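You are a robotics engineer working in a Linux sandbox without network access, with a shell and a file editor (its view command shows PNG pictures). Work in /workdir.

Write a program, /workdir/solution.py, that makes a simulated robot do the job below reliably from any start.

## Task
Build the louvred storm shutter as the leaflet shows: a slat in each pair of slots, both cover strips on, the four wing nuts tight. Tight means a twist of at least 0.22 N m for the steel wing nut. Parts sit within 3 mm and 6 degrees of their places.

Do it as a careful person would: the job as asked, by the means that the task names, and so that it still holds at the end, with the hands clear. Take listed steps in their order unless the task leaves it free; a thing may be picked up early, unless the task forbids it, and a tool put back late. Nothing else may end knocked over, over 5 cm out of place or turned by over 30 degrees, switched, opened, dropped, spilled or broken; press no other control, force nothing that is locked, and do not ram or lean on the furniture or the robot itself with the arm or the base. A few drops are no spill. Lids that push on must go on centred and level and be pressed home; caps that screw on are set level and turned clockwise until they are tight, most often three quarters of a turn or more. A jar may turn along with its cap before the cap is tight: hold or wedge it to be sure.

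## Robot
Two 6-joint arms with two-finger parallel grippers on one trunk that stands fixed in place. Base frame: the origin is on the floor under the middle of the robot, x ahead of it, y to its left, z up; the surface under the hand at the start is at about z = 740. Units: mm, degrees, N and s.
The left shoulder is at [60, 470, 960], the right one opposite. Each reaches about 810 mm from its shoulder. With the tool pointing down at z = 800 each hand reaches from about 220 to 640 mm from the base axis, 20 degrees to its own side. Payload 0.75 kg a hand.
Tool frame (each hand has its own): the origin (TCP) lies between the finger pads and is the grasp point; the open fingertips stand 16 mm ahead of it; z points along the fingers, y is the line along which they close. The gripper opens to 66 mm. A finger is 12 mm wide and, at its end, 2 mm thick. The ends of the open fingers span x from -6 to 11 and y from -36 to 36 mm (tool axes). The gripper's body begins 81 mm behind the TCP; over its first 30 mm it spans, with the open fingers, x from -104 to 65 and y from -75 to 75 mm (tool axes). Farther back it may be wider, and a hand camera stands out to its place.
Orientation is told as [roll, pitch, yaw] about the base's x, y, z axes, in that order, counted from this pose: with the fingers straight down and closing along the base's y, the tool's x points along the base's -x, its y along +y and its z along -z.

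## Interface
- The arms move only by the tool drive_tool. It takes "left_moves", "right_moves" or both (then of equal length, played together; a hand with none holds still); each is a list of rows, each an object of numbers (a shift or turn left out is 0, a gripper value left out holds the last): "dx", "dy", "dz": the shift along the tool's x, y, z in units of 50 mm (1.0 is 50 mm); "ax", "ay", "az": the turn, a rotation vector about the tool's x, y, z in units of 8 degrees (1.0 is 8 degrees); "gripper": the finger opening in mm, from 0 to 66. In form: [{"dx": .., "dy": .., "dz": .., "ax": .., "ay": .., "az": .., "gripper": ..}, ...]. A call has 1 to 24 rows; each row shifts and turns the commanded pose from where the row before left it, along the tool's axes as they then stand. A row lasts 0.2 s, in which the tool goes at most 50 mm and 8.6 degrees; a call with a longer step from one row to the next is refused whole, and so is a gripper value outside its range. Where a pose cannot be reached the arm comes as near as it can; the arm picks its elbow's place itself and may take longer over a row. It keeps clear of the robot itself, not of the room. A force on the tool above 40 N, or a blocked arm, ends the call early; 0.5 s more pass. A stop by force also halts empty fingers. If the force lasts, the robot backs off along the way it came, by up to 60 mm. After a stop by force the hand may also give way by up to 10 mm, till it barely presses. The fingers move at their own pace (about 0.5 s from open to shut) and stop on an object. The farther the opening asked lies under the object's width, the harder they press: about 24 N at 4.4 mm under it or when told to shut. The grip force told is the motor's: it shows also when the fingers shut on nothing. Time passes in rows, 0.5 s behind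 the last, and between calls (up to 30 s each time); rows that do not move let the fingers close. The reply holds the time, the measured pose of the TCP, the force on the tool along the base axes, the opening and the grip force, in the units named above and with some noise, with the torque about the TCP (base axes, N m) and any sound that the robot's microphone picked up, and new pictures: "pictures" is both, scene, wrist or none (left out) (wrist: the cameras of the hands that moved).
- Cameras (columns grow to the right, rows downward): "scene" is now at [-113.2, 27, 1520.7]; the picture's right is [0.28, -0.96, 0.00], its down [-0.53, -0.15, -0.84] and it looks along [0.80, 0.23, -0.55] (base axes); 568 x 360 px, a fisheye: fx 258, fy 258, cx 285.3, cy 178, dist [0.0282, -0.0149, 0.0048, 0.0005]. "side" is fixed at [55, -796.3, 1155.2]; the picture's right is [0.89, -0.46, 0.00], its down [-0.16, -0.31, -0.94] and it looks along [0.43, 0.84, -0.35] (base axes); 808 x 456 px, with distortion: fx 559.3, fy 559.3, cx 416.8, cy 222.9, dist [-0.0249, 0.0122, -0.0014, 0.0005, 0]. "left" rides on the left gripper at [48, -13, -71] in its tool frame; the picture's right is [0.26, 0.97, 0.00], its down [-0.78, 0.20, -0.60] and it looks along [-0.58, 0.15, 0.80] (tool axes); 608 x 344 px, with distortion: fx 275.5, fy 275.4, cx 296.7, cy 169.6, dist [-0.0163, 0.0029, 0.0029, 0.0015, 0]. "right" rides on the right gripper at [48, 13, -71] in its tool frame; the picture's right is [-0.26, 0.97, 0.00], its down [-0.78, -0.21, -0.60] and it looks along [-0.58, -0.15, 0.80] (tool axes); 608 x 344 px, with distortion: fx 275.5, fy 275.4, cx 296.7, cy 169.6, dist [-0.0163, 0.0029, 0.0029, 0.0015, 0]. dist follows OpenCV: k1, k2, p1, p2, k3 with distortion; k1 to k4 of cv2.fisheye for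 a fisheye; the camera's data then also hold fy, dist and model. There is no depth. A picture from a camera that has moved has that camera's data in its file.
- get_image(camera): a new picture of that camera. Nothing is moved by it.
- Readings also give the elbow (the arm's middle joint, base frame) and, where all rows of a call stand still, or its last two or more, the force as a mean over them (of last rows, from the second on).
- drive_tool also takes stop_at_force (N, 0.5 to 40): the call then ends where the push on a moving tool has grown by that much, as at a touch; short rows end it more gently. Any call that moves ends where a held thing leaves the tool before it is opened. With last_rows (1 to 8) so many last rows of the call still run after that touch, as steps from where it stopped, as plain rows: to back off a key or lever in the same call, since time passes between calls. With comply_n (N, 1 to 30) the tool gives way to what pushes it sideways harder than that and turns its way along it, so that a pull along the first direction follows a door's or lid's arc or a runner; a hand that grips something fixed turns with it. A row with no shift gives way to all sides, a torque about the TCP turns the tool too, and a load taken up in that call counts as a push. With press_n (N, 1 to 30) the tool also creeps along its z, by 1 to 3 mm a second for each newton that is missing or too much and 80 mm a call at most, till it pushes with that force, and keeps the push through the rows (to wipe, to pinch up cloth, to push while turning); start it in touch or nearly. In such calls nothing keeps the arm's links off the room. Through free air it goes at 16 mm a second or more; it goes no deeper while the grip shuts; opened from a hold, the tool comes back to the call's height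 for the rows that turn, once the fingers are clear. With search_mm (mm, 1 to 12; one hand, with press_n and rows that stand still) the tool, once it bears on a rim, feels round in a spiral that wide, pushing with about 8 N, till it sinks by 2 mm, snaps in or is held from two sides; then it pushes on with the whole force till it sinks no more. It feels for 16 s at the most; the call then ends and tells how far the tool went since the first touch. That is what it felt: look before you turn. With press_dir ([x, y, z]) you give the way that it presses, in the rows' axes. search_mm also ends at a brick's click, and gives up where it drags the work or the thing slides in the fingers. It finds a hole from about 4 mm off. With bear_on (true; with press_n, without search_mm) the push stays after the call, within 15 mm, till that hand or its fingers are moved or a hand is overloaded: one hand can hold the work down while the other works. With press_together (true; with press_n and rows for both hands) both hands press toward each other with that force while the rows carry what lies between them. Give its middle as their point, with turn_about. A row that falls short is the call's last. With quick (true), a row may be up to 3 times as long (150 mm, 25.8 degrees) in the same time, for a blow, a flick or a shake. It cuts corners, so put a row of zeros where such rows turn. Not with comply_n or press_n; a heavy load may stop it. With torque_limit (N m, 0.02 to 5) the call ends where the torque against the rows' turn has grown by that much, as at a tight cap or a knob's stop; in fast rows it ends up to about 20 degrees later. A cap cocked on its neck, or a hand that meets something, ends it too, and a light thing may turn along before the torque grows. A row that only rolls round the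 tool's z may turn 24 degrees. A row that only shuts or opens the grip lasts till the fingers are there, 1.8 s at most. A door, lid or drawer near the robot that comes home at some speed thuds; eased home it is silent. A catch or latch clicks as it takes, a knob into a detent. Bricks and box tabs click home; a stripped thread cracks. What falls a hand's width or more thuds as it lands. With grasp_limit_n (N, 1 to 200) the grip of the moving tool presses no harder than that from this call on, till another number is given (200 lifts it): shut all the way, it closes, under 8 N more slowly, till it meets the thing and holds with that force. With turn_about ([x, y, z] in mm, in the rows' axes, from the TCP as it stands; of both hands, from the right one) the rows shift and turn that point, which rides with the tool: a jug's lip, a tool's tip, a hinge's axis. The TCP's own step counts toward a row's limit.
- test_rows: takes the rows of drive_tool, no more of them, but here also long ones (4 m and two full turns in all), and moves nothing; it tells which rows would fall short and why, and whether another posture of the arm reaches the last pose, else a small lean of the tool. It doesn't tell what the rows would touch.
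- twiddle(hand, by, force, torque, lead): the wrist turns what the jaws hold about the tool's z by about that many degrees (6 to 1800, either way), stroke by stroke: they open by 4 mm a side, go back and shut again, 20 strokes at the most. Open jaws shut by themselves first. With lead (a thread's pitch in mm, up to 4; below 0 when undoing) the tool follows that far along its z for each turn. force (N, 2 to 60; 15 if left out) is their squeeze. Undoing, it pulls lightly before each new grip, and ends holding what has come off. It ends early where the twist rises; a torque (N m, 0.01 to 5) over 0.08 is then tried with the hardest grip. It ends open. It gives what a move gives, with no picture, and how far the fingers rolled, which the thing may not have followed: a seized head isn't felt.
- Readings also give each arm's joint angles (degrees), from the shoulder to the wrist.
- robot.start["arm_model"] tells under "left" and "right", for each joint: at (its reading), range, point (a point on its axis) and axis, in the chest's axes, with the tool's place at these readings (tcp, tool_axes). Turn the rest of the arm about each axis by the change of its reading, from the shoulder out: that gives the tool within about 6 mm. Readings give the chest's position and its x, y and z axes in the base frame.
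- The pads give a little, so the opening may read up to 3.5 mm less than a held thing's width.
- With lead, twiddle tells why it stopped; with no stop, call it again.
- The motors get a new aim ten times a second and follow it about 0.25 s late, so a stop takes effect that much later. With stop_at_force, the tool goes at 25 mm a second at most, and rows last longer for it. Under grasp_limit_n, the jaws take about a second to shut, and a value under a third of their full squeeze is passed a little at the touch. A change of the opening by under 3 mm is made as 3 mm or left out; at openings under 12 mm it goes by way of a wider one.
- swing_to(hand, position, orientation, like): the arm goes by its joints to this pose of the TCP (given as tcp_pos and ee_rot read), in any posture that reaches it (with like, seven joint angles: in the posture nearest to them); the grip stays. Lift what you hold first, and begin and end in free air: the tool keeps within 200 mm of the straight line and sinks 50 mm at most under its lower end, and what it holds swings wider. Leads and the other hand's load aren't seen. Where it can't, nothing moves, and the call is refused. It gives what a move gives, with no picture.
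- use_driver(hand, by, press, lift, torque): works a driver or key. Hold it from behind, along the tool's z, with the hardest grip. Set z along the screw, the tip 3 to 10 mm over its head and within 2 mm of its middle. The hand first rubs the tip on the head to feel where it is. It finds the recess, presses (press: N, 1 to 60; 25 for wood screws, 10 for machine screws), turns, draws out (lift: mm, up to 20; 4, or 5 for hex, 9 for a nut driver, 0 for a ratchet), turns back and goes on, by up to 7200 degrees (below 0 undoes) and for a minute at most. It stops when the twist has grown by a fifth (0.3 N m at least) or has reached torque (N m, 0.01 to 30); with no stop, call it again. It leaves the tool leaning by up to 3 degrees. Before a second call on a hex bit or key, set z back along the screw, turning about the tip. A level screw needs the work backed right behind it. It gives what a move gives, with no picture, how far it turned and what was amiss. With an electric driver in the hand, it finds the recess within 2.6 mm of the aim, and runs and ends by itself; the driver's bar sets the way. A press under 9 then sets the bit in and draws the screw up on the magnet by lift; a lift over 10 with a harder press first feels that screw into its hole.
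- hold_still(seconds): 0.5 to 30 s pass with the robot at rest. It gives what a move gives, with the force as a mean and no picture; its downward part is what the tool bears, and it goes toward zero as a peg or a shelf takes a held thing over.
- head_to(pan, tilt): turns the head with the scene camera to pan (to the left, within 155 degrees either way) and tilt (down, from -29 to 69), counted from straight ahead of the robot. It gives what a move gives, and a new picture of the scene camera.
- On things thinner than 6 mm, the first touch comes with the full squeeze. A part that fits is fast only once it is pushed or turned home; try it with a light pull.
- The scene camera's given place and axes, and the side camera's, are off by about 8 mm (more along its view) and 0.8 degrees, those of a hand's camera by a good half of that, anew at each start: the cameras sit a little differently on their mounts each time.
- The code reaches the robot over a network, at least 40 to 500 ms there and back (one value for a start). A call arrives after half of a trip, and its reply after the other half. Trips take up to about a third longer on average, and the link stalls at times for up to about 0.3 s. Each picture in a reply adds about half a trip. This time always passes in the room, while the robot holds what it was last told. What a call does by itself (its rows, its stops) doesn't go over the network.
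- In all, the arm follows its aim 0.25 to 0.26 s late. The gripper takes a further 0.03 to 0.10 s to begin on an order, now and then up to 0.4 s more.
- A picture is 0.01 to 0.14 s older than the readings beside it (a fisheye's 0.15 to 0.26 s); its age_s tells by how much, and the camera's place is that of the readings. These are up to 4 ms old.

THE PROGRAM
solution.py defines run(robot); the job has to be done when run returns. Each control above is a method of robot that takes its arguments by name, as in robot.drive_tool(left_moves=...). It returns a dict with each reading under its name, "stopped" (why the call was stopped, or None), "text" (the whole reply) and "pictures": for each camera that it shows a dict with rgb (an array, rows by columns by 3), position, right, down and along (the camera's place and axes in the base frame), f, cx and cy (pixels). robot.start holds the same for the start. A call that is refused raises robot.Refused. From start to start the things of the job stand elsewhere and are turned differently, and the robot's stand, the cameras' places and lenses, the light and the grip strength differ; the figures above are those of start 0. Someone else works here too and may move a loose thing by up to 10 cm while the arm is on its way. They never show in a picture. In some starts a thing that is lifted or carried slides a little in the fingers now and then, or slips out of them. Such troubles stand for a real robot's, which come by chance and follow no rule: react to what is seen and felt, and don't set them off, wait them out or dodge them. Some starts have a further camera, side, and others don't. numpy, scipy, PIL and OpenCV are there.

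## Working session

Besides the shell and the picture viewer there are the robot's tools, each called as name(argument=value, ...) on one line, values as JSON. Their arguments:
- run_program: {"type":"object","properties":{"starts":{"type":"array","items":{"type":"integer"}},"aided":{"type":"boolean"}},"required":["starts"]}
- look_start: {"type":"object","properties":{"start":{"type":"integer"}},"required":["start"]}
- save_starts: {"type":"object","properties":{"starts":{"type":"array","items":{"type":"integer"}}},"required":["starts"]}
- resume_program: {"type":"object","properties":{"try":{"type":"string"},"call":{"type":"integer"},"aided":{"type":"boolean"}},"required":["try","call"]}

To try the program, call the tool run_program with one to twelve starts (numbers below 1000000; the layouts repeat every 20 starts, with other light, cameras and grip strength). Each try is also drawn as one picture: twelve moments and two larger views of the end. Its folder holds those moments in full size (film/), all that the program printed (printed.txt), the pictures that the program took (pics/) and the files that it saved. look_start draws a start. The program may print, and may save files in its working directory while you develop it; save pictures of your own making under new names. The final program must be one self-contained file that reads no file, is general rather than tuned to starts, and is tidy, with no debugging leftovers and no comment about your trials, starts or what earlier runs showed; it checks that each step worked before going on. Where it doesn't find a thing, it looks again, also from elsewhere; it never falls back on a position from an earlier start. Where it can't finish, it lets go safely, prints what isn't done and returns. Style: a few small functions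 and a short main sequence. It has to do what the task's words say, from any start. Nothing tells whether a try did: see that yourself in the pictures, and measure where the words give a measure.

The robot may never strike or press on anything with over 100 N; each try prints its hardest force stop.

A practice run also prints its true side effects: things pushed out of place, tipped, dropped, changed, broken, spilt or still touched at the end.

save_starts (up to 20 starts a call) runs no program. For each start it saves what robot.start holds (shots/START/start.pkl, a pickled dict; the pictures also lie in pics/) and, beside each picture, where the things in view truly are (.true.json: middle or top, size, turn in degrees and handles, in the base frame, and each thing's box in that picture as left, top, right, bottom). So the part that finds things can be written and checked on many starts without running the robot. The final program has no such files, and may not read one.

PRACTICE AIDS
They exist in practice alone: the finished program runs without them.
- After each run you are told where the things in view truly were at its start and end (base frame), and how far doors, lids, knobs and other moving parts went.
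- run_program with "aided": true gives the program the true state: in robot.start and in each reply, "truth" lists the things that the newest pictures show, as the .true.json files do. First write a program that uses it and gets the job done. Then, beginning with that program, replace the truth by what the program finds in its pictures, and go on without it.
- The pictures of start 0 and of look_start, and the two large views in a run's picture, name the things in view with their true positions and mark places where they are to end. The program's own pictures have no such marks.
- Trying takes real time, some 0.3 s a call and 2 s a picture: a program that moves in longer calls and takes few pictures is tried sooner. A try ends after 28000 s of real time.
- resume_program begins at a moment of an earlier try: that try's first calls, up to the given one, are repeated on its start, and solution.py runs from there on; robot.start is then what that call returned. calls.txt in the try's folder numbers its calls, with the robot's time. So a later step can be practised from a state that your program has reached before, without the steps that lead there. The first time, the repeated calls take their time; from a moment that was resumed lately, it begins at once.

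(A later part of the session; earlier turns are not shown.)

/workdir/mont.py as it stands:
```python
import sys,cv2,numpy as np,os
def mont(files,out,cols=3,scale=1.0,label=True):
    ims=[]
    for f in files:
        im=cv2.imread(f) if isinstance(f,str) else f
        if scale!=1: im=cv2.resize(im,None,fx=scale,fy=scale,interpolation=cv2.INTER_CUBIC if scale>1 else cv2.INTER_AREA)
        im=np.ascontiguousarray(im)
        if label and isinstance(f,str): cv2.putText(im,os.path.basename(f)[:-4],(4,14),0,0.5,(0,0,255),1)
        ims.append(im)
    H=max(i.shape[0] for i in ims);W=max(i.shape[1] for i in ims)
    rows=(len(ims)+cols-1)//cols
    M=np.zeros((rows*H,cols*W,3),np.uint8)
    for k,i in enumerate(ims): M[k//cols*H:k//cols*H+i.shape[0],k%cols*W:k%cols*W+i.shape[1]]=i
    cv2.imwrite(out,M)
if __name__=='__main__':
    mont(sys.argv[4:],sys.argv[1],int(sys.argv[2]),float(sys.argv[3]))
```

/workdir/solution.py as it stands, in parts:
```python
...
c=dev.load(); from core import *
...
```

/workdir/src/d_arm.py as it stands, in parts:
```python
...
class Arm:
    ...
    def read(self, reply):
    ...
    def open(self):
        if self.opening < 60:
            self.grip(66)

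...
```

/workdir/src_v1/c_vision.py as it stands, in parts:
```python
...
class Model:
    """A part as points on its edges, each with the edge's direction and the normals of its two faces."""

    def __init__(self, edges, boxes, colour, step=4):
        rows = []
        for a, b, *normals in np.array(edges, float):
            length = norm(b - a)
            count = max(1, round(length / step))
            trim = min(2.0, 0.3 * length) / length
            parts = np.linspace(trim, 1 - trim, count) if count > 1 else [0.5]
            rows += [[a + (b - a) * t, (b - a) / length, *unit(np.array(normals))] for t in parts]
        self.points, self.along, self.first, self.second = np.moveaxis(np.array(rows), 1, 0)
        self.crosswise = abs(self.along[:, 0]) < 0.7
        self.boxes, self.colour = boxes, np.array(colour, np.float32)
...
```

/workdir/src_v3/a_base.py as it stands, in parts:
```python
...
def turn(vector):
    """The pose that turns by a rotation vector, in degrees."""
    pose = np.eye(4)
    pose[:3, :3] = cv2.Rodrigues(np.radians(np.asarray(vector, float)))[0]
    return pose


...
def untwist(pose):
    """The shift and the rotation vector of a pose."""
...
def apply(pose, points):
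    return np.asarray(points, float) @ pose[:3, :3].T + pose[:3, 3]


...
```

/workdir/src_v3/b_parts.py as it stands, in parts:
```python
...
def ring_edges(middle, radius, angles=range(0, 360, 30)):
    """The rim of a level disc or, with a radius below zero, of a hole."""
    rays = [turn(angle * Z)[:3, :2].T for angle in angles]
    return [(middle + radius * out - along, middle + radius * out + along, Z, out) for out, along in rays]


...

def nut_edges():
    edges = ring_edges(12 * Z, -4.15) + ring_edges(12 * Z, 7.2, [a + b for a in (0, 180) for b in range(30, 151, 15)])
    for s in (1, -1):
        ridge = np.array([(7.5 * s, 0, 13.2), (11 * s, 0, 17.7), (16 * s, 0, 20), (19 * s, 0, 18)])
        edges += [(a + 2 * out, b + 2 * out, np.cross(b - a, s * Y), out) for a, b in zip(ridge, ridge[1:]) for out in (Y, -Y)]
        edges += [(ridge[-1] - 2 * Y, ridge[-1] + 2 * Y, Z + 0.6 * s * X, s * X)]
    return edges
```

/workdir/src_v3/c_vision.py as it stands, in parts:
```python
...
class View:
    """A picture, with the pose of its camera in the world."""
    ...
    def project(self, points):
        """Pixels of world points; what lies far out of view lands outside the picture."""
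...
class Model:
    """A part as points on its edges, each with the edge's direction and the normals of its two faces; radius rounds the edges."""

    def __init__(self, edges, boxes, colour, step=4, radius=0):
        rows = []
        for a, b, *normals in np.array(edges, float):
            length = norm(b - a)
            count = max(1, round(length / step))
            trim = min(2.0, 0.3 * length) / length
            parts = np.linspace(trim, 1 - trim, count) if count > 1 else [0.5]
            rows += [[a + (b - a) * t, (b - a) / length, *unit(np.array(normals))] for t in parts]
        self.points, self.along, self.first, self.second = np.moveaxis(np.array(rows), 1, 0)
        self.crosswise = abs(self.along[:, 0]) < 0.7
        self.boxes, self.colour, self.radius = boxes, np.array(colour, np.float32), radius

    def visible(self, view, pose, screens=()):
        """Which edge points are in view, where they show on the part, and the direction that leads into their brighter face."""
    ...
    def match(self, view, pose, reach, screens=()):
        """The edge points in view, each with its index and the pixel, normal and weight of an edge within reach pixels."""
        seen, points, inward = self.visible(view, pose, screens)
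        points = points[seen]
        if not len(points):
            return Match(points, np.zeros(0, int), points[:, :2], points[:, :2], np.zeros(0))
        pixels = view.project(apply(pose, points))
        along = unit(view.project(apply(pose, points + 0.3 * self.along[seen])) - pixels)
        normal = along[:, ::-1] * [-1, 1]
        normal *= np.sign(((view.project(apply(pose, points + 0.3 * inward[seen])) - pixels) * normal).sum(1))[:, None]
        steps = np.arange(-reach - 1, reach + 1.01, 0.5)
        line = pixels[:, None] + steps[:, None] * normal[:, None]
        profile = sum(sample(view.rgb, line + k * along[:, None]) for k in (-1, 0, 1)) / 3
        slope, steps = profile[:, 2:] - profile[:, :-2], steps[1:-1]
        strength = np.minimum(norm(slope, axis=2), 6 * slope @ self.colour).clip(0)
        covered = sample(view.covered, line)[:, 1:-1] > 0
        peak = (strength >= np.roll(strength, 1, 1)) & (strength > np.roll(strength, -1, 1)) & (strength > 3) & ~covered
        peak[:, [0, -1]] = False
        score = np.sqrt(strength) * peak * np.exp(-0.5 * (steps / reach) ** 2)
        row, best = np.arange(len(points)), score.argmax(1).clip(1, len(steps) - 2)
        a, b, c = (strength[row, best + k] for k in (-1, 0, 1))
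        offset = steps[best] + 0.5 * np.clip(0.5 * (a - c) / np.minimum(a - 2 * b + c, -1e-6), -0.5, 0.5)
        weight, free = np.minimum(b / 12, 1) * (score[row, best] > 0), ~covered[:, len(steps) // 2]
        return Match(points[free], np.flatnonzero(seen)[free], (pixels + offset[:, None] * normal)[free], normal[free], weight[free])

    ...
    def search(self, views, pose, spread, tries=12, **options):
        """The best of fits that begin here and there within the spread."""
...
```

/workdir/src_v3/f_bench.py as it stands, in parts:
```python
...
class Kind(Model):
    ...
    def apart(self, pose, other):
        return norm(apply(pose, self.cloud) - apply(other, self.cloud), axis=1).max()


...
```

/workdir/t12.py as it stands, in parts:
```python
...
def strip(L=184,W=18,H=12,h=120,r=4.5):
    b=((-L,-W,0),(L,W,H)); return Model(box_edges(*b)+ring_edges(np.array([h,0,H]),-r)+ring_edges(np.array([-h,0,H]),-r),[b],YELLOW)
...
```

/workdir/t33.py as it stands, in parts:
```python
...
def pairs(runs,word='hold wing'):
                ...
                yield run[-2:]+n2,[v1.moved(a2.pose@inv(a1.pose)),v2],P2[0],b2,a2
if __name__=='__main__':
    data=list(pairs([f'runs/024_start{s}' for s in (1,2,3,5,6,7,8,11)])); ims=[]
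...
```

```bash
cd /workdir && export OMP_NUM_THREADS=1 OPENBLAS_NUM_THREADS=1 && python - <<'EOF'
s=open('src/b_parts.py').read()
i=s.index('def nut_edges')
s=s[:i]+'''def nut_edges():
    flanks = [a + b for a in (0, 180) for b in range(30, 151, 20)]
    edges = ring_edges(12 * Z, -4.15) + ring_edges(12 * Z, 7.2, flanks) + [(a, b, -up, out) for a, b, up, out in ring_edges(0 * Z, 8.6, flanks)]
    for angle in flanks:
        out, before, after = (turn((angle + by) * Z)[:3, 0] for by in (0, -15, 15))
        edges += [(8.6 * out + Z, 7.3 * out + 11 * Z, before + 0.13 * Z, after + 0.13 * Z)]
    for s in (1, -1):
        wing = np.array([(7.3, 0, 12.7), (11, 0, 17.5), (16.5, 0, 20), (19.3, 0, 17.5), (19, 0, 13.5), (11, 0, 4.3)]) * (s, 1, 1)
        edges += [(a + 1.75 * out, b + 1.75 * out, np.cross(b - a, s * Y), out) for a, b in zip(wing, wing[1:]) for out in (Y, -Y)]
        edges += [(wing[3] - 2 * Y, wing[3] + 2 * Y, Z + s * X, s * X)]
    return edges
'''
open('src/b_parts.py','w').write(s)
EOF
cat > t36.py <<'EOF'
from t33 import *
if __name__=='__main__':
    data=list(pairs(['runs/025_start2','runs/026_start2']))
    keep=[(n,[(v.lens,v.pose,v.covered) for v in vs],P,b.screens(a.other),a.held,a.shape()) for n,vs,P,b,a in data]
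    pickle.dump(keep,open('nutholds2.pkl','wb')); print(len(keep))
EOF
python t36.py
cat > t37.py <<'EOF'
from ana import *
import time
from mont import mont
def load(f):
    for n,vs,P,screens,held,shape in pickle.load(open(f,'rb')):
        views=[]
        for lens,pose,cov in vs:
            v=View(lens,pose); v.covered=cov; views.append(v)
        yield n,views,P,screens,held
def draw(v,kind,P,label,half=45,zoom=4,screens=()):
    im=cv2.resize(v.lens['rgb'][...,::-1],None,fx=zoom,fy=zoom,interpolation=cv2.INTER_CUBIC)
    seen,pts,_=kind.visible(v,P,screens)
    for u in v.project(apply(P,pts[seen])): cv2.circle(im,tuple(((u+.5)*zoom).astype(int)),1,(0,0,255),-1)
    cx,cy=((v.project(P[:3,3])+.5)*zoom).astype(int)+half*zoom; im=cv2.copyMakeBorder(im,*[half*zoom]*4,0)
    im=im[max(0,cy-half*zoom):cy+half*zoom,max(0,cx-half*zoom):cx+half*zoom]; im=cv2.resize(im,(2*half*zoom,)*2)
    cv2.putText(im,label,(2,12),0,.45,(0,255,255)); return im
def tile(ims,cols,f='v/a.png'):
    while len(ims)%cols: ims.append(ims[0]*0)
    cv2.imwrite(f,np.vstack([np.hstack(ims[i:i+cols]) for i in range(0,len(ims),cols)]))
if __name__=='__main__':
  ims=[]
  for n,views,P,screens,held in load(sys.argv[1]):
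    t=time.time(); fit=NUT.search(views,P,(5,1,7,1.5,22,1.2),60,reaches=(16,10,6,4,2.5,2),screens=screens,about=inv(held))
    print(n,untwist(held@inv(P)@fit.pose@inv(held)),fit.hits,round(fit.share,2),round(fit.overall,2),f'{time.time()-t:.1f}s',flush=True)
    ims.append(np.hstack([draw(v,NUT,fit.pose,f'{n} {fit.share:.2f}',40,3,screens) for v in views]))
  tile(ims,3,sys.argv[2])
EOF
(python t37.py nutholds.pkl v/a.png > /tmp/a1.txt & python t37.py nutholds2.pkl v/b.png > /tmp/a2.txt; wait); cat /tmp/a1.txt; echo; cat /tmp/a2.txt
```

```text
36
t1sk0822_77 [-0.07 -0.06  0.5   0.02 -2.96 -0.21] 105 0.78 0.79 2.1s
t1sk0851_80 [-0.19  0.22  1.41 -0.21  2.92 -0.31] 58 0.43 0.57 2.1s
t1sk1026_85 [-1.23  0.11  0.45 -0.47  0.39  0.2 ] 114 0.85 0.88 2.2s
t1sk1299_90 [ 2.32 -0.4   1.04  0.3  -6.21  0.37] 70 0.61 0.67 2.2s
t1sk1328_93 [-1.22 -0.38  1.64  0.13  4.29 -0.2 ] 100 0.64 0.78 2.1s
t1sk1473_98 [-0.38 -0.62  0.37 -0.02 -1.73  0.02] 94 0.76 0.84 2.1s
t2sk0845_79 [ 0.1  -0.07  1.36 -0.35 -1.5  -0.12] 115 0.85 0.91 0.6s
t2sk0874_82 [ 1.28 -0.05  0.44 -0.04 -2.57 -0.08] 105 0.74 0.85 2.1s
t3sk0838_82 [-0.98 -0.02  3.45  0.17  5.68 -0.47] 84 0.73 0.74 2.1s
t3sk0868_85 [ 1.2  -0.11  0.75 -0.07 -2.5  -0.06] 111 0.78 0.89 2.1s
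t3sk1025_90 [  2.09   0.08   3.37   0.04 -33.33  -0.28] 63 0.55 0.57 2.1s
t3sk1196_95 [ 0.56 -0.24  2.15 -0.16 -4.23 -0.21] 74 0.6 0.7 2.2s
t3sk1350_100 [-0.43 -0.23  1.37 -0.01  2.06 -0.11] 70 0.68 0.69 2.1s
t3sk1353_101 [ 0.12 -0.18  1.25  0.03  1.07 -0.17] 72 0.68 0.72 2.1s
t5sk0864_79 [-0.03  0.17  1.23 -0.71 -1.25 -0.08] 105 0.84 0.85 2.1s
t5sk1118_85 [-0.21 -0.65  0.37  0.33  2.57 -0.59] 99 0.72 0.77 2.0s
t5sk1293_90 [ 0.18 -0.41  1.17 -0.16 -1.71 -0.41] 84 0.62 0.73 2.1s
t5sk1471_95 [-0.53 -0.14  1.95  0.13  3.04 -0.14] 116 0.87 0.9 0.2s
t6sk0870_82 [ 0.15 -0.09  2.15 -0.19  2.03 -0.33] 108 0.73 0.79 2.1s
t6sk2034_92 [-1.03 -0.1   2.01  0.23 -0.12  0.11] 75 0.74 0.74 2.1s
t6sk2255_97 [-1.15 -0.24  2.09  0.1   3.71 -0.03] 58 0.53 0.59 2.2s
t6sk2745_105 [-0.88  0.1   1.06  0.21  1.33  0.06] 84 0.76 0.76 2.2s
t7sk0902_83 [ 0.8   0.04  2.29  0.31 -3.17  0.36] 80 0.56 0.63 2.1s
t7sk0913_85 [-0.96 -0.07 -0.3  -0.14  3.29  0.08] 110 0.73 0.79 2.1s
t7sk0942_88 [ 0.    0.93  1.32 -0.78 -2.44 -0.95] 112 0.82 0.88 2.1s
t7sk1494_93 [-1.12 -0.55  1.65  0.25 -8.88 -0.49] 75 0.58 0.6 2.2s
t7sk1604_95 [-7.92  0.09 -3.91 -0.15 -1.84 -0.  ] 76 0.41 0.6 2.2s
t7sk1773_100 [-0.21  0.22  0.48  0.06 -0.21  0.2 ] 64 0.64 0.64 2.1s
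t7sk1950_105 [ 1.63  0.01  1.67  0.17 -3.38  0.15] 73 0.94 0.96 0.0s
t8sk0872_80 [ 0.77  0.09  1.93 -0.43 -2.85 -0.32] 123 0.78 0.85 2.1s
t8sk1066_85 [ 0.07 -0.43  0.2   0.21  1.2  -0.33] 94 0.74 0.75 2.1s
t8sk1221_90 [-0.9   0.03  0.6   0.06  0.87 -0.21] 93 0.75 0.84 2.1s
t8sk1425_95 [-0.89 -0.14  0.95  0.03  2.81 -0.13] 97 0.71 0.76 2.1s
11sk0930_82 [-0.73  0.22  2.06 -0.37  3.83  0.14] 92 0.76 0.76 2.1s
11sk0958_85 [-3.9   0.05  6.81 -0.   27.91 -0.13] 99 0.7 0.79 2.1s
11sk0961_86 [-3.56 -0.19  6.2  -0.04 27.04  0.02] 85 0.62 0.69 2.1s
11sk0964_87 [-4.08 -0.08  6.36 -0.09 28.06 -0.02] 91 0.72 0.73 2.1s
11sk0967_88 [-4.68 -0.22  6.24  0.22 28.55  0.04] 101 0.78 0.81 2.0s
11sk0979_90 [-3.97  0.41  7.18 -0.32 28.26 -0.3 ] 118 0.89 0.89 0.4s
11sk1106_96 [ 0.85  0.4  -0.19 -0.43  2.41  0.25] 76 0.77 0.83 1.9s
11sk1137_99 [ 0.42  0.26  1.08 -0.3  -1.29 -0.12] 109 0.82 0.84 1.9s
11sk1270_105 [  8.03   1.34   3.27  -1.04 -25.07   0.5 ] 81 0.54 0.55 1.8s
11sk1275_106 [  6.29   1.57   3.68  -1.16 -25.79   1.  ] 90 0.64 0.65 1.8s
11sk1278_107 [  6.08   1.65   3.59  -1.07 -25.06   1.35] 109 0.69 0.71 1.9s
11sk1281_108 [  5.84   1.59   3.3   -0.87 -25.13   1.16] 103 0.68 0.73 1.9s
11sk1291_110 [  5.6    0.33   4.65  -0.51 -26.4   -0.16] 84 0.53 0.57 1.9s
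11sk1295_111 [  4.57   0.09   5.08  -0.26 -25.56  -0.21] 91 0.6 0.67 2.0s
11sk1300_112 [  4.99   1.7    3.76  -1.   -25.07   0.87] 100 0.71 0.73 2.0s
11sk1303_113 [  7.13   1.65   3.73  -0.67 -24.59   0.83] 107 0.67 0.7 1.9s
11sk1313_115 [  5.69   0.23   4.47  -0.68 -26.62  -0.15] 127 0.86 0.87 0.1s
11sk1317_116 [  6.17   1.91   3.52  -1.   -25.82   1.03] 112 0.74 0.75 1.9s
11sk1322_117 [  5.59   1.83   3.57  -0.99 -25.31   1.  ] 102 0.73 0.77 2.0s
11sk1327_118 [  5.03   1.61   3.77  -0.77 -24.94   1.08] 88 0.66 0.68 2.0s

t2sk0307_3 [ 0.04  0.07  0.45 -0.29 -3.37  0.01] 110 0.88 0.92 1.7s
t2sk0346_6 [ 1.09  0.26  0.46 -0.48 -1.73 -0.12] 117 0.81 0.9 2.2s
t2sk0593_13 [-1.16 -0.24  1.67 -0.    4.08  0.09] 93 0.86 0.88 0.0s
t2sk0624_16 [ 1.93  0.08  0.51 -0.33 -7.2  -0.08] 103 0.68 0.8 2.2s
t2sk0669_18 [  4.61  -0.36  -1.09   0.21 -23.96   0.09] 92 0.73 0.81 2.1s
t2sk0673_19 [  5.01  -0.32  -0.76   0.09 -24.67   0.17] 90 0.65 0.8 2.1s
t2sk0676_20 [  5.32  -0.09  -0.49  -0.16 -25.03   0.2 ] 89 0.67 0.78 2.1s
t2sk0679_21 [  4.37  -0.36  -2.21   0.21 -23.07   0.03] 76 0.56 0.65 2.1s
t2sk0690_23 [  5.24  -0.22  -0.45   0.01 -25.79   0.21] 68 0.57 0.67 2.1s
t2sk0693_24 [ 5.84 -0.15  7.69  0.04 -8.01  0.09] 75 0.5 0.55 2.0s
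t2sk0697_25 [  5.23  -0.08  -0.99   0.04 -24.53  -0.1 ] 74 0.65 0.79 2.1s
t2sk0701_26 [  5.11  -0.29  -0.5    0.12 -25.84   0.23] 90 0.71 0.83 2.1s
t2sk0308_3 [  4.46  -0.16   7.05  -0.13 -29.72  -0.08] 98 0.66 0.75 2.2s
t2sk0311_4 [  5.53   0.33   6.49  -0.34 -33.88   0.23] 91 0.77 0.78 2.1s
t2sk0315_5 [  5.88   0.     5.23  -0.17 -38.11   0.11] 80 0.62 0.7 2.1s
t2sk0320_6 [  7.71   0.42   4.92  -0.4  -40.52   0.11] 78 0.62 0.76 2.0s
t2sk0329_8 [  4.91  -0.49   4.96   0.26 -36.74  -0.17] 73 0.64 0.73 2.0s
t2sk0332_9 [  5.91  -0.21   5.26   0.17 -37.75  -0.17] 81 0.74 0.76 2.1s
t2sk0335_10 [  8.26   0.16   4.47  -0.01 -40.91   0.05] 113 0.76 0.77 2.1s
t2sk0338_11 [  8.07   0.2    4.51  -0.1  -40.58   0.17] 116 0.73 0.75 2.1s
t2sk0348_13 [  8.18   0.04   4.43  -0.05 -40.33   0.18] 101 0.72 0.75 2.1s
t2sk0352_14 [  7.93   0.1    4.64  -0.17 -40.22   0.15] 67 0.54 0.57 2.0s
t2sk0357_15 [  6.1    0.07   5.44  -0.38 -35.48   0.17] 74 0.56 0.6 2.0s
t2sk0361_16 [  6.66  -0.03   4.84  -0.2  -37.43  -0.  ] 94 0.77 0.78 2.1s
t2sk0370_18 [  8.39  -0.37   4.28   0.04 -41.91   0.06] 93 0.74 0.74 2.1s
t2sk0375_19 [  7.06  -0.43   3.79   0.13 -38.8   -0.18] 104 0.71 0.73 2.2s
t2sk0379_20 [  6.53   0.03   5.     0.07 -37.87   0.08] 107 0.75 0.76 2.2s
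t2sk0382_21 [  6.77  -0.31   4.54   0.21 -39.84  -0.04] 102 0.8 0.81 2.1s
t2sk0392_23 [  8.21  -0.1    3.95   0.   -42.     0.05] 107 0.77 0.79 2.1s
t2sk0395_24 [  7.91  -0.12   4.4   -0.09 -40.71   0.15] 97 0.69 0.74 2.1s
t2sk0398_25 [  5.91  -0.4    4.96  -0.02 -38.16  -0.12] 90 0.76 0.8 2.1s
t2sk0401_26 [  7.08  -0.02   5.71  -0.32 -38.45   0.14] 86 0.65 0.7 2.0s
t2sk0410_28 [  8.4   -0.22   4.28  -0.23 -41.56  -0.18] 127 0.76 0.79 2.1s
t2sk0413_29 [  8.51  -0.06   4.7   -0.14 -41.58   0.05] 108 0.72 0.77 2.1s
t2sk0416_30 [  8.12   0.09   4.89  -0.02 -41.2    0.25] 109 0.75 0.77 2.0s
t2sk0419_31 [  6.85   0.15   5.03  -0.23 -39.21   0.06] 106 0.77 0.77 2.1s
```

View /workdir/v/a.png

```text
read_image /workdir/v/a.png failed: ret.returncode=1, ret.stderr=b'convert: the picture is 1440x4320 pixels; each side may be at most 4096\n'
```

```bash
cd /workdir && python -c "
import cv2
im=cv2.imread('v/a.png'); cv2.imwrite('v/c.png',im[:1200])"
```

```text
(no output)
```

View /workdir/v/c.png

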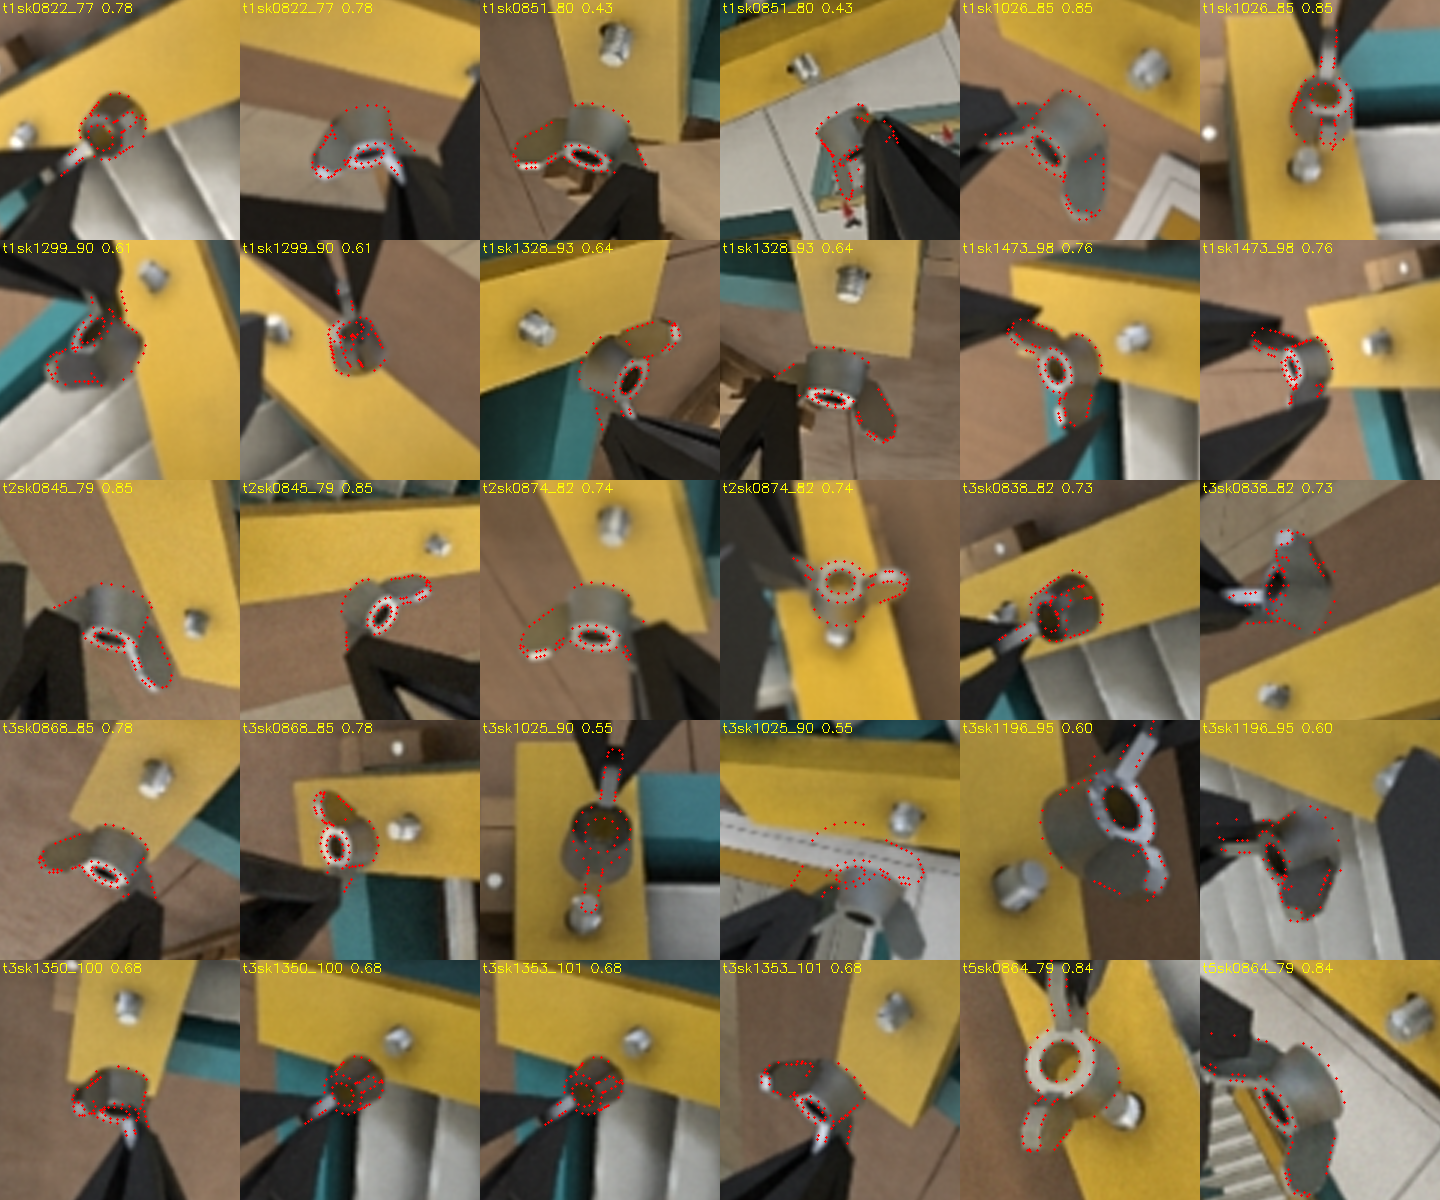

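```bash
cd /workdir && export OMP_NUM_THREADS=1 OPENBLAS_NUM_THREADS=1 && python - <<'EOF'
def sub(f,a,b):
    s=open(f).read(); assert s.count(a)==1,(f,a); open(f,'w').write(s.replace(a,b))
sub('src/c_vision.py','''        strength = np.minimum(norm(slope, axis=2), 6 * slope @ self.colour).clip(0)
''','''        strength = np.clip(6 * slope @ self.colour, self.shine * norm(slope, axis=2), norm(slope, axis=2))
''')
sub('src/c_vision.py','''    """A part as points on its edges, each with the edge's direction and the normals of its two faces; radius rounds the edges."""

    def __init__(self, edges, boxes, colour, step=4, radius=0):
''','''    """A part as points on its edges, each with the edge's direction and the normals of its two faces.
    The radius rounds the edges; on a part with shine, an edge of the wrong colour still counts that much."""

    def __init__(self, edges, boxes, colour, step=4, radius=0, shine=0):
''')
sub('src/c_vision.py','''        self.boxes, self.colour, self.radius = boxes, np.array(colour, np.float32), radius
''','''        self.boxes, self.colour, self.radius, self.shine = boxes, np.array(colour, np.float32), radius, shine
''')
EOF
cat > t38.py <<'EOF'
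from t37 import *
data=[d for f in ('nutholds.pkl','nutholds2.pkl') for d in load(f)]
def group(i,n):
    if n.startswith('11'):
        k=int(n[4:8]); return 'A' if 958<=k<=967 else 'B' if k in(1270,1275,1278,1281,1300,1303,1317,1322,1327) else 'U' if k in (930,1106,1137) else None
    if i<53: return 'U'
    j=i-53
    return 'U' if j<4 else 'C' if j<12 else 'D' if j>=18 else None
for shine in map(float,sys.argv[1:]):
    NUT.shine=shine; R={}
    for i,(n,views,P,screens,held) in enumerate(data):
        g=group(i,n)
        if g is None: continue
        fit=NUT.search(views,P,(5,1,7,1.5,22,1.2),40,reaches=(16,10,6,4,2.5,2),screens=screens,about=inv(held))
        d=inv(P)@fit.pose; R.setdefault(g,[]).append([*d[:3,3],untwist(d)[4],fit.share,fit.overall])
    print('shine',shine)
    for g,r in R.items():
        r=np.array(r); m=np.median(r,0); e=abs(r-m)
        print(' ',g,len(r),'med',m,'p80',np.percentile(e[:,:4],80,axis=0),'max',e[:,:4].max(0),'minshare',np.sort(r[:,4])[:3],flush=True)
EOF
(python t38.py 0 0.6 > /tmp/a1.txt & python t38.py 0.3 1 > /tmp/a2.txt; wait); cat /tmp/a1.txt /tmp/a2.txt
```

```text
shine 0.0
  U 40 med [ 0.16 -0.06 -0.68  0.19  0.74  0.78] p80 [1.37 0.57 1.19 3.63] max [8.84 2.25 3.52 9.07] minshare [0.41 0.43 0.48]
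  A 4 med [-7.07 -0.1  -9.81 27.84  0.7   0.76] p80 [0.13 0.15 0.37 0.75] max [0.19 0.23 0.51 0.8 ] minshare [0.62 0.68 0.72]
  B 9 med [  7.01   2.39  -9.32 -25.07   0.68   0.71] p80 [1.13 0.22 0.16 0.73] max [1.94 0.52 0.3  0.81] minshare [0.54 0.64 0.66]
  C 8 med [  2.98  -0.22   8.14 -24.1    0.63   0.78] p80 [0.37 0.2  0.58 1.43] max [ 1.23  0.23 14.89 16.07] minshare [0.5  0.56 0.57]
  D 18 med [-13.25  -0.06 -10.6   39.2    0.72   0.75] p80 [0.82 0.41 0.8  2.3 ] max [ 2.6   0.49  3.11 14.49] minshare [0.53 0.54 0.56]
shine 0.6
  U 40 med [ 0.11 -0.01 -0.57  0.45  0.87  0.9 ] p80 [1.42 0.51 1.28 3.57] max [ 9.05  1.38 16.04  8.13] minshare [0.67 0.73 0.76]
  A 4 med [-7.03 -0.18 -9.73 28.6   0.86  0.88] p80 [0.33 0.13 0.48 1.22] max [0.65 0.22 0.82 2.37] minshare [0.83 0.85 0.87]
  B 9 med [  8.8    0.2  -10.63 -27.49   0.93   0.94] p80 [0.55 0.32 0.23 1.76] max [1.15 0.49 0.62 3.28] minshare [0.89 0.9  0.9 ]
  C 8 med [  3.23  -0.2    8.16 -24.59   0.89   0.92] p80 [0.38 0.23 0.28 1.83] max [0.71 0.31 0.35 2.27] minshare [0.78 0.81 0.85]
  D 18 med [-12.95   0.01 -10.96  39.73   0.82   0.84] p80 [1.18 0.34 0.91 2.53] max [5.58 0.69 5.15 4.02] minshare [0.6  0.75 0.76]
shine 0.3
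  U 40 med [ 0.02 -0.13 -0.65  0.42  0.86  0.89] p80 [1.57 0.54 1.2  3.54] max [14.39  1.76 19.26 39.4 ] minshare [0.67 0.68 0.73]
  A 4 med [-7.06 -0.14 -9.71 28.59  0.82  0.84] p80 [0.15 0.16 0.37 0.46] max [0.15 0.25 0.64 1.12] minshare [0.74 0.78 0.85]
  B 9 med [  8.66   0.14 -10.61 -26.84   0.92   0.94] p80 [0.4  0.28 0.21 1.25] max [1.3  0.56 0.3  2.93] minshare [0.88 0.88 0.89]
  C 8 med [  3.04  -0.23   8.02 -23.91   0.88   0.92] p80 [0.45 0.24 0.61 2.02] max [ 0.8   0.26 14.64 13.38] minshare [0.63 0.74 0.82]
  D 18 med [-13.32   0.04 -10.53  39.77   0.8    0.84] p80 [0.82 0.34 0.64 2.35] max [2.41 0.52 1.87 5.15] minshare [0.73 0.75 0.75]
shine 1.0
  U 40 med [ 0.24  0.   -0.66 -0.37  0.86  0.89] p80 [1.23 0.52 1.15 3.65] max [8.6  1.31 3.94 7.09] minshare [0.74 0.74 0.75]
  A 4 med [-7.14 -0.2  -9.42 29.51  0.78  0.84] p80 [0.22 0.12 0.43 1.08] max [0.31 0.16 0.93 1.67] minshare [0.77 0.78 0.78]
  B 9 med [  8.67   0.16 -10.61 -26.9    0.93   0.96] p80 [0.45 0.29 0.15 1.01] max [1.29 0.62 0.23 2.45] minshare [0.91 0.92 0.92]
  C 8 med [  3.27  -0.23   8.08 -24.47   0.87   0.92] p80 [0.41 0.27 0.17 2.01] max [0.54 0.31 0.41 2.94] minshare [0.78 0.81 0.86]
  D 18 med [-12.4   -0.18 -11.3   38.92   0.75   0.78] p80 [0.82 0.43 0.82 1.16] max [ 6.19  0.72  5.5  23.48] minshare [0.6  0.61 0.68]
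```

```bash
cd /workdir && export OMP_NUM_THREADS=1 OPENBLAS_NUM_THREADS=1 && cat > t39.py <<'EOF'
from t37 import *
data=[d for f in ('nutholds.pkl','nutholds2.pkl') for d in load(f)]
NUT.shine=0.6; ims=[]
for i,(n,views,P,screens,held) in enumerate(data):
    if not (i<36 or i>=71): continue
    if i%2!=int(sys.argv[1]): continue
    o=dict(screens=screens,about=inv(held)); sp=(5,1,7,1.5,22,1.2)
    fits=[NUT.fit(views,P,sp,(6,4,2.5,2),**o)]+[NUT.fit(views,P,sp,(10,6,4,2.5,2),nudge=k,**o) for k in np.random.default_rng(0).normal(size=(100,6))*sp]
    fits=sorted(fits,key=lambda f:-f.hits*(f.share+.2)); best=fits[0]
    other=next(f for f in fits if NUT.apart(f.pose,best.pose)>4)
    d=inv(P)@best.pose; e=inv(P)@other.pose
    print(n,np.r_[d[:3,3],untwist(d)[4]],best.hits,round(best.share,2),'n',sum(NUT.apart(f.pose,best.pose)<2 for f in fits),'| other',np.r_[e[:3,3],untwist(e)[4]],other.hits,round(other.share,2),flush=True)
EOF
(python t39.py 0 > /tmp/a1.txt & python t39.py 1 > /tmp/a2.txt; wait); cat /tmp/a1.txt /tmp/a2.txt
```

```text
t1sk0822_77 [ 1.54 -0.3  -1.51 -3.4 ] 121 0.9 n 20 | other [-6.86 -0.22  0.66 17.18] 99 0.67
t1sk1026_85 [ 0.78  0.37 -0.54  0.43] 122 0.94 n 15 | other [-0.57  0.66  2.35 -4.99] 104 0.66
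t1sk1328_93 [-0.59 -0.48 -0.25  3.56] 122 0.94 n 26 | other [-2.88 -0.16 -6.15 -5.89] 74 0.52
t2sk0845_79 [-0.59 -0.13 -1.82  1.56] 118 0.9 n 25 | other [ 4.53  0.27 -2.69 -8.77] 102 0.72
t3sk0838_82 [-1.14 -0.24 -0.94  3.55] 98 0.83 n 10 | other [ 1.23 -0.25 -2.59 -3.67] 84 0.74
t3sk1025_90 [-0.16  0.34 -1.2   0.79] 100 0.73 n 12 | other [ 2.25  0.28 -3.67 -3.06] 86 0.57
t3sk1350_100 [-0.82 -0.31 -1.03  2.27] 85 0.83 n 14 | other [-2.18 -0.41  1.1  -2.72] 80 0.71
t5sk0864_79 [ 1.16  0.63 -0.12  0.37] 123 0.97 n 16 | other [  8.81   0.33   2.19 -21.05] 95 0.66
t5sk1293_90 [ 0.53 -0.51 -1.72 -1.68] 100 0.87 n 20 | other [-4.95  1.47  3.42 -0.25] 80 0.64
t6sk0870_82 [ 0.11  0.   -2.72  3.43] 120 0.9 n 10 | other [ 3.55  1.55  1.53 -1.58] 106 0.69
t6sk2255_97 [ 0.46  0.65 -0.49 -1.66] 82 0.8 n 16 | other [-2.3  -0.35 -1.72  6.61] 79 0.77
t7sk0902_83 [-1.4   0.04 -1.08  3.15] 105 0.83 n 15 | other [-5.47  0.13  0.77  8.08] 80 0.63
t7sk0942_88 [ 1.5   1.41 -0.46 -2.53] 124 0.97 n 19 | other [-2.98 -0.64  1.09 11.54] 90 0.72
t7sk1604_95 [ 9.1   0.43  3.47 -3.18] 103 0.75 n 1 | other [ 5.82 -2.9   4.19  2.19] 99 0.71
t7sk1950_105 [-0.58  0.27 -0.6  -1.89] 76 0.94 n 31 | other [ 20.58   0.33   4.45 -44.66] 75 0.52
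t8sk1066_85 [ 0.25 -0.25  0.07 -0.61] 112 0.89 n 20 | other [ 0.52 -0.13  3.37 -8.59] 77 0.59
t8sk1425_95 [-0.17 -0.41 -0.28  1.22] 114 0.82 n 27 | other [-9.68 -0.1   3.99 21.75] 83 0.53
11sk0958_85 [ -7.    -0.12 -10.08  28.15] 111 0.88 n 6 | other [-11.75  -0.23  -6.45  44.72] 86 0.54
t2sk0338_11 [-12.52   0.15 -10.96  39.06] 123 0.76 n 2 | other [ -6.65  -0.06 -15.09  20.41] 101 0.5
t2sk0352_14 [-11.49  -0.43 -11.82  35.43] 93 0.87 n 3 | other [-25.33   3.18  -6.66  41.97] 80 0.57
t2sk0361_16 [-12.82  -0.11 -11.12  39.39] 117 0.77 n 3 | other [ -2.95   0.09 -15.41  11.83] 87 0.42
t2sk0375_19 [-12.68  -0.49 -10.95  41.56] 120 0.83 n 2 | other [-18.05  -1.04  -6.23  36.22] 83 0.67
t2sk0382_21 [-13.15  -0.02 -11.23  38.55] 100 0.82 n 3 | other [-19.15  -0.77  -6.99  35.72] 71 0.66
t2sk0395_24 [-12.89  -0.16 -11.81  39.14] 126 0.85 n 3 | other [-17.84  -0.39  -4.89  37.64] 72 0.57
t2sk0401_26 [-12.72  -0.36 -11.83  39.01] 95 0.76 n 1 | other [ -9.78  -1.72 -12.69  32.97] 73 0.68
t2sk0413_29 [-13.35  -0.2  -10.96  41.73] 119 0.82 n 3 | other [ -7.4   -0.01 -16.18  23.95] 94 0.54
t2sk0419_31 [-12.41  -0.21 -11.81  38.9 ] 118 0.8 n 2 | other [-19.85   0.02  -6.12  39.13] 83 0.62
t1sk0851_80 [-1.43  0.22 -1.66  3.76] 93 0.92 n 16 | other [-0.22  0.13 -3.52 -3.96] 78 0.61
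t1sk1299_90 [ 0.78 -0.4   0.78 -1.52] 97 0.9 n 20 | other [ 14.14   1.07  10.35 -31.45] 82 0.65
t1sk1473_98 [-0.43 -0.26 -0.56  0.48] 100 0.9 n 36 | other [ 0.09  4.38  3.35 -0.  ] 84 0.79
t2sk0874_82 [ 0.25 -0.02 -0.26 -2.86] 117 0.92 n 26 | other [-0.25  0.05 -3.14 -7.93] 84 0.61
t3sk0868_85 [-0.23 -0.07 -0.27 -0.46] 120 0.98 n 29 | other [-6.33 -0.02 -0.11 15.96] 77 0.62
t3sk1196_95 [ 2.03 -0.12 -0.63 -4.03] 94 0.84 n 14 | other [  8.52  -1.07   2.01 -17.57] 74 0.55
t3sk1353_101 [-0.67 -0.25 -1.03  1.24] 94 0.87 n 19 | other [-5.48 -0.78  1.73  7.9 ] 85 0.63
t5sk1118_85 [-1.1  -1.01  0.59  3.02] 116 0.88 n 7 | other [-1.27 -1.13 -0.15 12.21] 111 0.77
t5sk1471_95 [-0.26 -0.42 -2.37  3.06] 123 0.94 n 26 | other [ -0.77  -0.34  -2.95 -10.63] 85 0.55
t6sk2034_92 [ 0.56  0.04 -2.17  0.71] 88 0.84 n 13 | other [-3.82  0.3  -1.69 11.37] 74 0.6
t6sk2745_105 [-0.07  0.57 -1.08  0.19] 104 0.93 n 8 | other [ 0.35 -1.77 -3.34 -0.09] 78 0.72
t7sk0913_85 [-0.05  0.18 -0.52 -1.84] 127 0.86 n 17 | other [ 8.35  0.42 -7.29 -6.88] 99 0.67
t7sk1494_93 [ 5.46 -0.67 -4.12 -8.03] 97 0.72 n 4 | other [-14.2   -0.65  18.64  39.4 ] 93 0.71
t7sk1773_100 [-0.22  0.28 -0.49  1.07] 95 0.87 n 19 | other [ 2.74 -0.37 -1.22 -8.36] 70 0.68
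t8sk0872_80 [ 1.66  0.38 -0.29 -1.41] 140 0.95 n 15 | other [  9.75   0.57   2.09 -18.89] 108 0.73
t8sk1221_90 [ 0.38  0.08 -0.25 -0.06] 93 0.8 n 15 | other [-3.49  0.79  1.06 13.31] 79 0.68
11sk0930_82 [-0.3   0.09 -0.7   3.45] 98 0.86 n 16 | other [-7.08  0.42  6.14  3.94] 80 0.63
11sk0961_86 [-7.18 -0.23 -9.63 29.24] 114 0.88 n 7 | other [ -6.3   -0.26 -12.69  19.76] 91 0.62
t2sk0335_10 [-12.8   -0.26 -10.78  41.07] 120 0.81 n 1 | other [ -7.73   0.1  -14.71  25.52] 97 0.64
t2sk0348_13 [-13.24   0.69 -10.12  40.9 ] 111 0.77 n 2 | other [ -6.66   0.12 -13.89  24.7 ] 82 0.53
t2sk0357_15 [-12.43  -0.32 -11.45  38.67] 112 0.78 n 3 | other [-14.18   0.22 -13.26  31.85] 82 0.67
t2sk0370_18 [-12.87  -0.21 -10.7   40.78] 110 0.85 n 1 | other [ -2.06   0.06 -14.15   6.8 ] 88 0.52
t2sk0379_20 [-13.13   0.43 -10.9   40.43] 118 0.81 n 2 | other [-18.59  -0.54  -5.85  37.93] 80 0.57
t2sk0392_23 [-13.43   0.24 -10.63  40.96] 112 0.77 n 3 | other [-19.03  -0.13  -5.05  39.14] 79 0.58
t2sk0398_25 [-12.55  -0.39 -11.93  38.71] 111 0.86 n 3 | other [ -3.05   0.07 -15.34  10.12] 84 0.59
t2sk0410_28 [-12.41   0.13 -11.29  39.24] 132 0.77 n 4 | other [-17.15   0.06  -3.13  40.9 ] 82 0.58
t2sk0416_30 [-12.91  -0.26 -11.31  40.82] 124 0.83 n 2 | other [ -8.44   0.07 -13.3   23.63] 81 0.52
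```

```bash
cd /workdir && python - <<'EOF'
import glob,re,numpy as np
np.set_printoptions(suppress=True,precision=2,linewidth=150)
for kind in ('slat','cover strip'):
    R=[]
    for f in sorted(glob.glob('runs/024_*/log.txt')):
        for l in open(f):
            m=re.match(r'\[(\d+)\] hold '+kind+r' \w+ \[(.*?)\] (\d+) ([\d.]+) ([\d.]+)',l)
            if m:
                v=np.array(m[2].split(),float); R.append([*v,float(m[4]),float(m[5])])
                if abs(v[:3]).max()>3.5 or abs(v[4])>2.5 or float(m[4])<.7: print(f[9:16],l.strip())
    R=np.array(R); print(kind,len(R),'std',R[:,:6].std(0),'share pct',np.percentile(R[:,6],[2,10,25,50]),np.percentile(R[:,7],[2,10,25,50]))
EOF
```

```text
start0/ [209] hold slat left [ 0.35  0.58  0.89  0.12 -0.03  0.34] 120 0.61 0.92
start0/ [258] hold slat left [ 0.64 -0.41 -0.57 -0.33 -0.84  0.03] 148 0.66 0.92
start1/ [187] hold slat left [ 0.5  -0.2   2.32 -0.01  0.46  0.39] 189 0.53 0.82
start1/ [395] hold slat left [-0.98  0.13  3.55  1.17 -0.06  0.41] 272 0.96 0.97
start10 [594] hold slat left [ 0.44 -0.15 -0.42 -2.16  0.1  -0.12] 265 0.64 0.66
start10 [818] hold slat right [ 5.27  0.36 -9.44  0.03  0.41  0.23] 262 0.93 0.98
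start10 [837] hold slat right [  5.5   -0.92 -10.39   0.19   0.52  -0.48] 286 0.78 0.82
start10 [857] hold slat right [ 4.49  0.27 -8.11  0.77  0.42  0.26] 270 0.99 0.99
start11 [337] hold slat left [ 0.    0.13  5.06  1.57 -0.22  0.02] 272 0.81 0.82
start2/ [331] hold slat left [-2.16  0.07  4.92  0.42 -0.11  0.37] 283 0.58 0.7
start4/ [189] hold slat left [ 0.31 -0.49 -0.03 -0.31 -0.29  0.01] 210 0.67 0.86
start4/ [238] hold slat left [-0.53 -0.03  1.03  0.07 -0.04 -0.13] 180 0.64 0.82
start5/ [190] hold slat left [ 3.01 -0.03  7.25  0.36  2.6  -0.24] 269 0.78 0.81
start6/ [621] hold slat left [-3.88 -0.23 11.46  1.46 -2.32  0.22] 244 0.79 0.81
start7/ [188] hold slat left [0.32 2.02 3.06 0.75 0.46 0.07] 245 0.57 0.68
start7/ [211] hold slat right [ 1.68 -0.4   4.31 -0.35 -0.42  0.38] 268 0.79 0.82
start7/ [436] hold slat right [-0.54  0.27  0.06  0.77 -2.61  0.17] 167 0.95 0.99
start8/ [189] hold slat left [ 2.23 -0.31  5.42 -2.64  1.49  0.08] 265 0.81 0.82
start8/ [282] hold slat right [-0.39  0.28  5.59 -0.22  0.14 -0.19] 289 1.0 1.0
start8/ [685] hold slat left [-4.49 -0.26  2.63  1.19 -2.83  0.46] 267 0.77 0.79
start8/ [705] hold slat right [ 0.05  0.37 -0.4  -1.04  0.29  0.01] 289 0.65 0.79
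start9/ [205] hold slat left [ 0.35 -1.67 -5.05 -0.34 -5.39  1.32] 50 0.68 0.74
start9/ [219] hold slat left [ 0.65  1.8   4.2   0.68  2.55 -1.24] 166 0.61 0.82
start9/ [235] hold slat left [-1.84  0.11 -1.17 -0.45 -2.59  0.04] 45 0.77 0.94
start9/ [280] hold slat left [ 1.27  0.06  0.04 -0.21 -2.68  0.52] 79 0.71 0.81
start9/ [357] hold slat right [-1.81 -0.5  -9.35 -0.15 -4.53 -0.18] 273 1.0 1.0
start9/ [579] hold slat right [ 1.13  1.42 -0.02  0.86  0.04 -0.28] 274 0.68 0.93
start9/ [664] hold slat right [-0.29 -0.48 -0.81  0.05 -0.3  -0.09] 194 0.65 0.69
slat 254 std [1.04 0.58 1.82 1.01 0.69 0.27] share pct [0.64 0.73 0.79 0.85] [0.72 0.8  0.84 0.93]
cover strip 34 std [0.66 0.42 0.62 0.31 0.29 0.18] share pct [0.77 0.83 0.85 0.89] [0.85 0.86 0.89 0.92]
```

```bash
cd /workdir && sed -n '/^\[18[0-9]\]/,/^\[290\]/p' runs/024_start9/log.txt | cut -c1-170 | head -50; python mont.py v/a.png 3 0.4 $(ls runs/024_start9/sk0{18,19,20,21,22,23}*.jpg | head -9)
```

```text
ls: cannot access 'runs/024_start9/sk022*.jpg': No such file or directory
```

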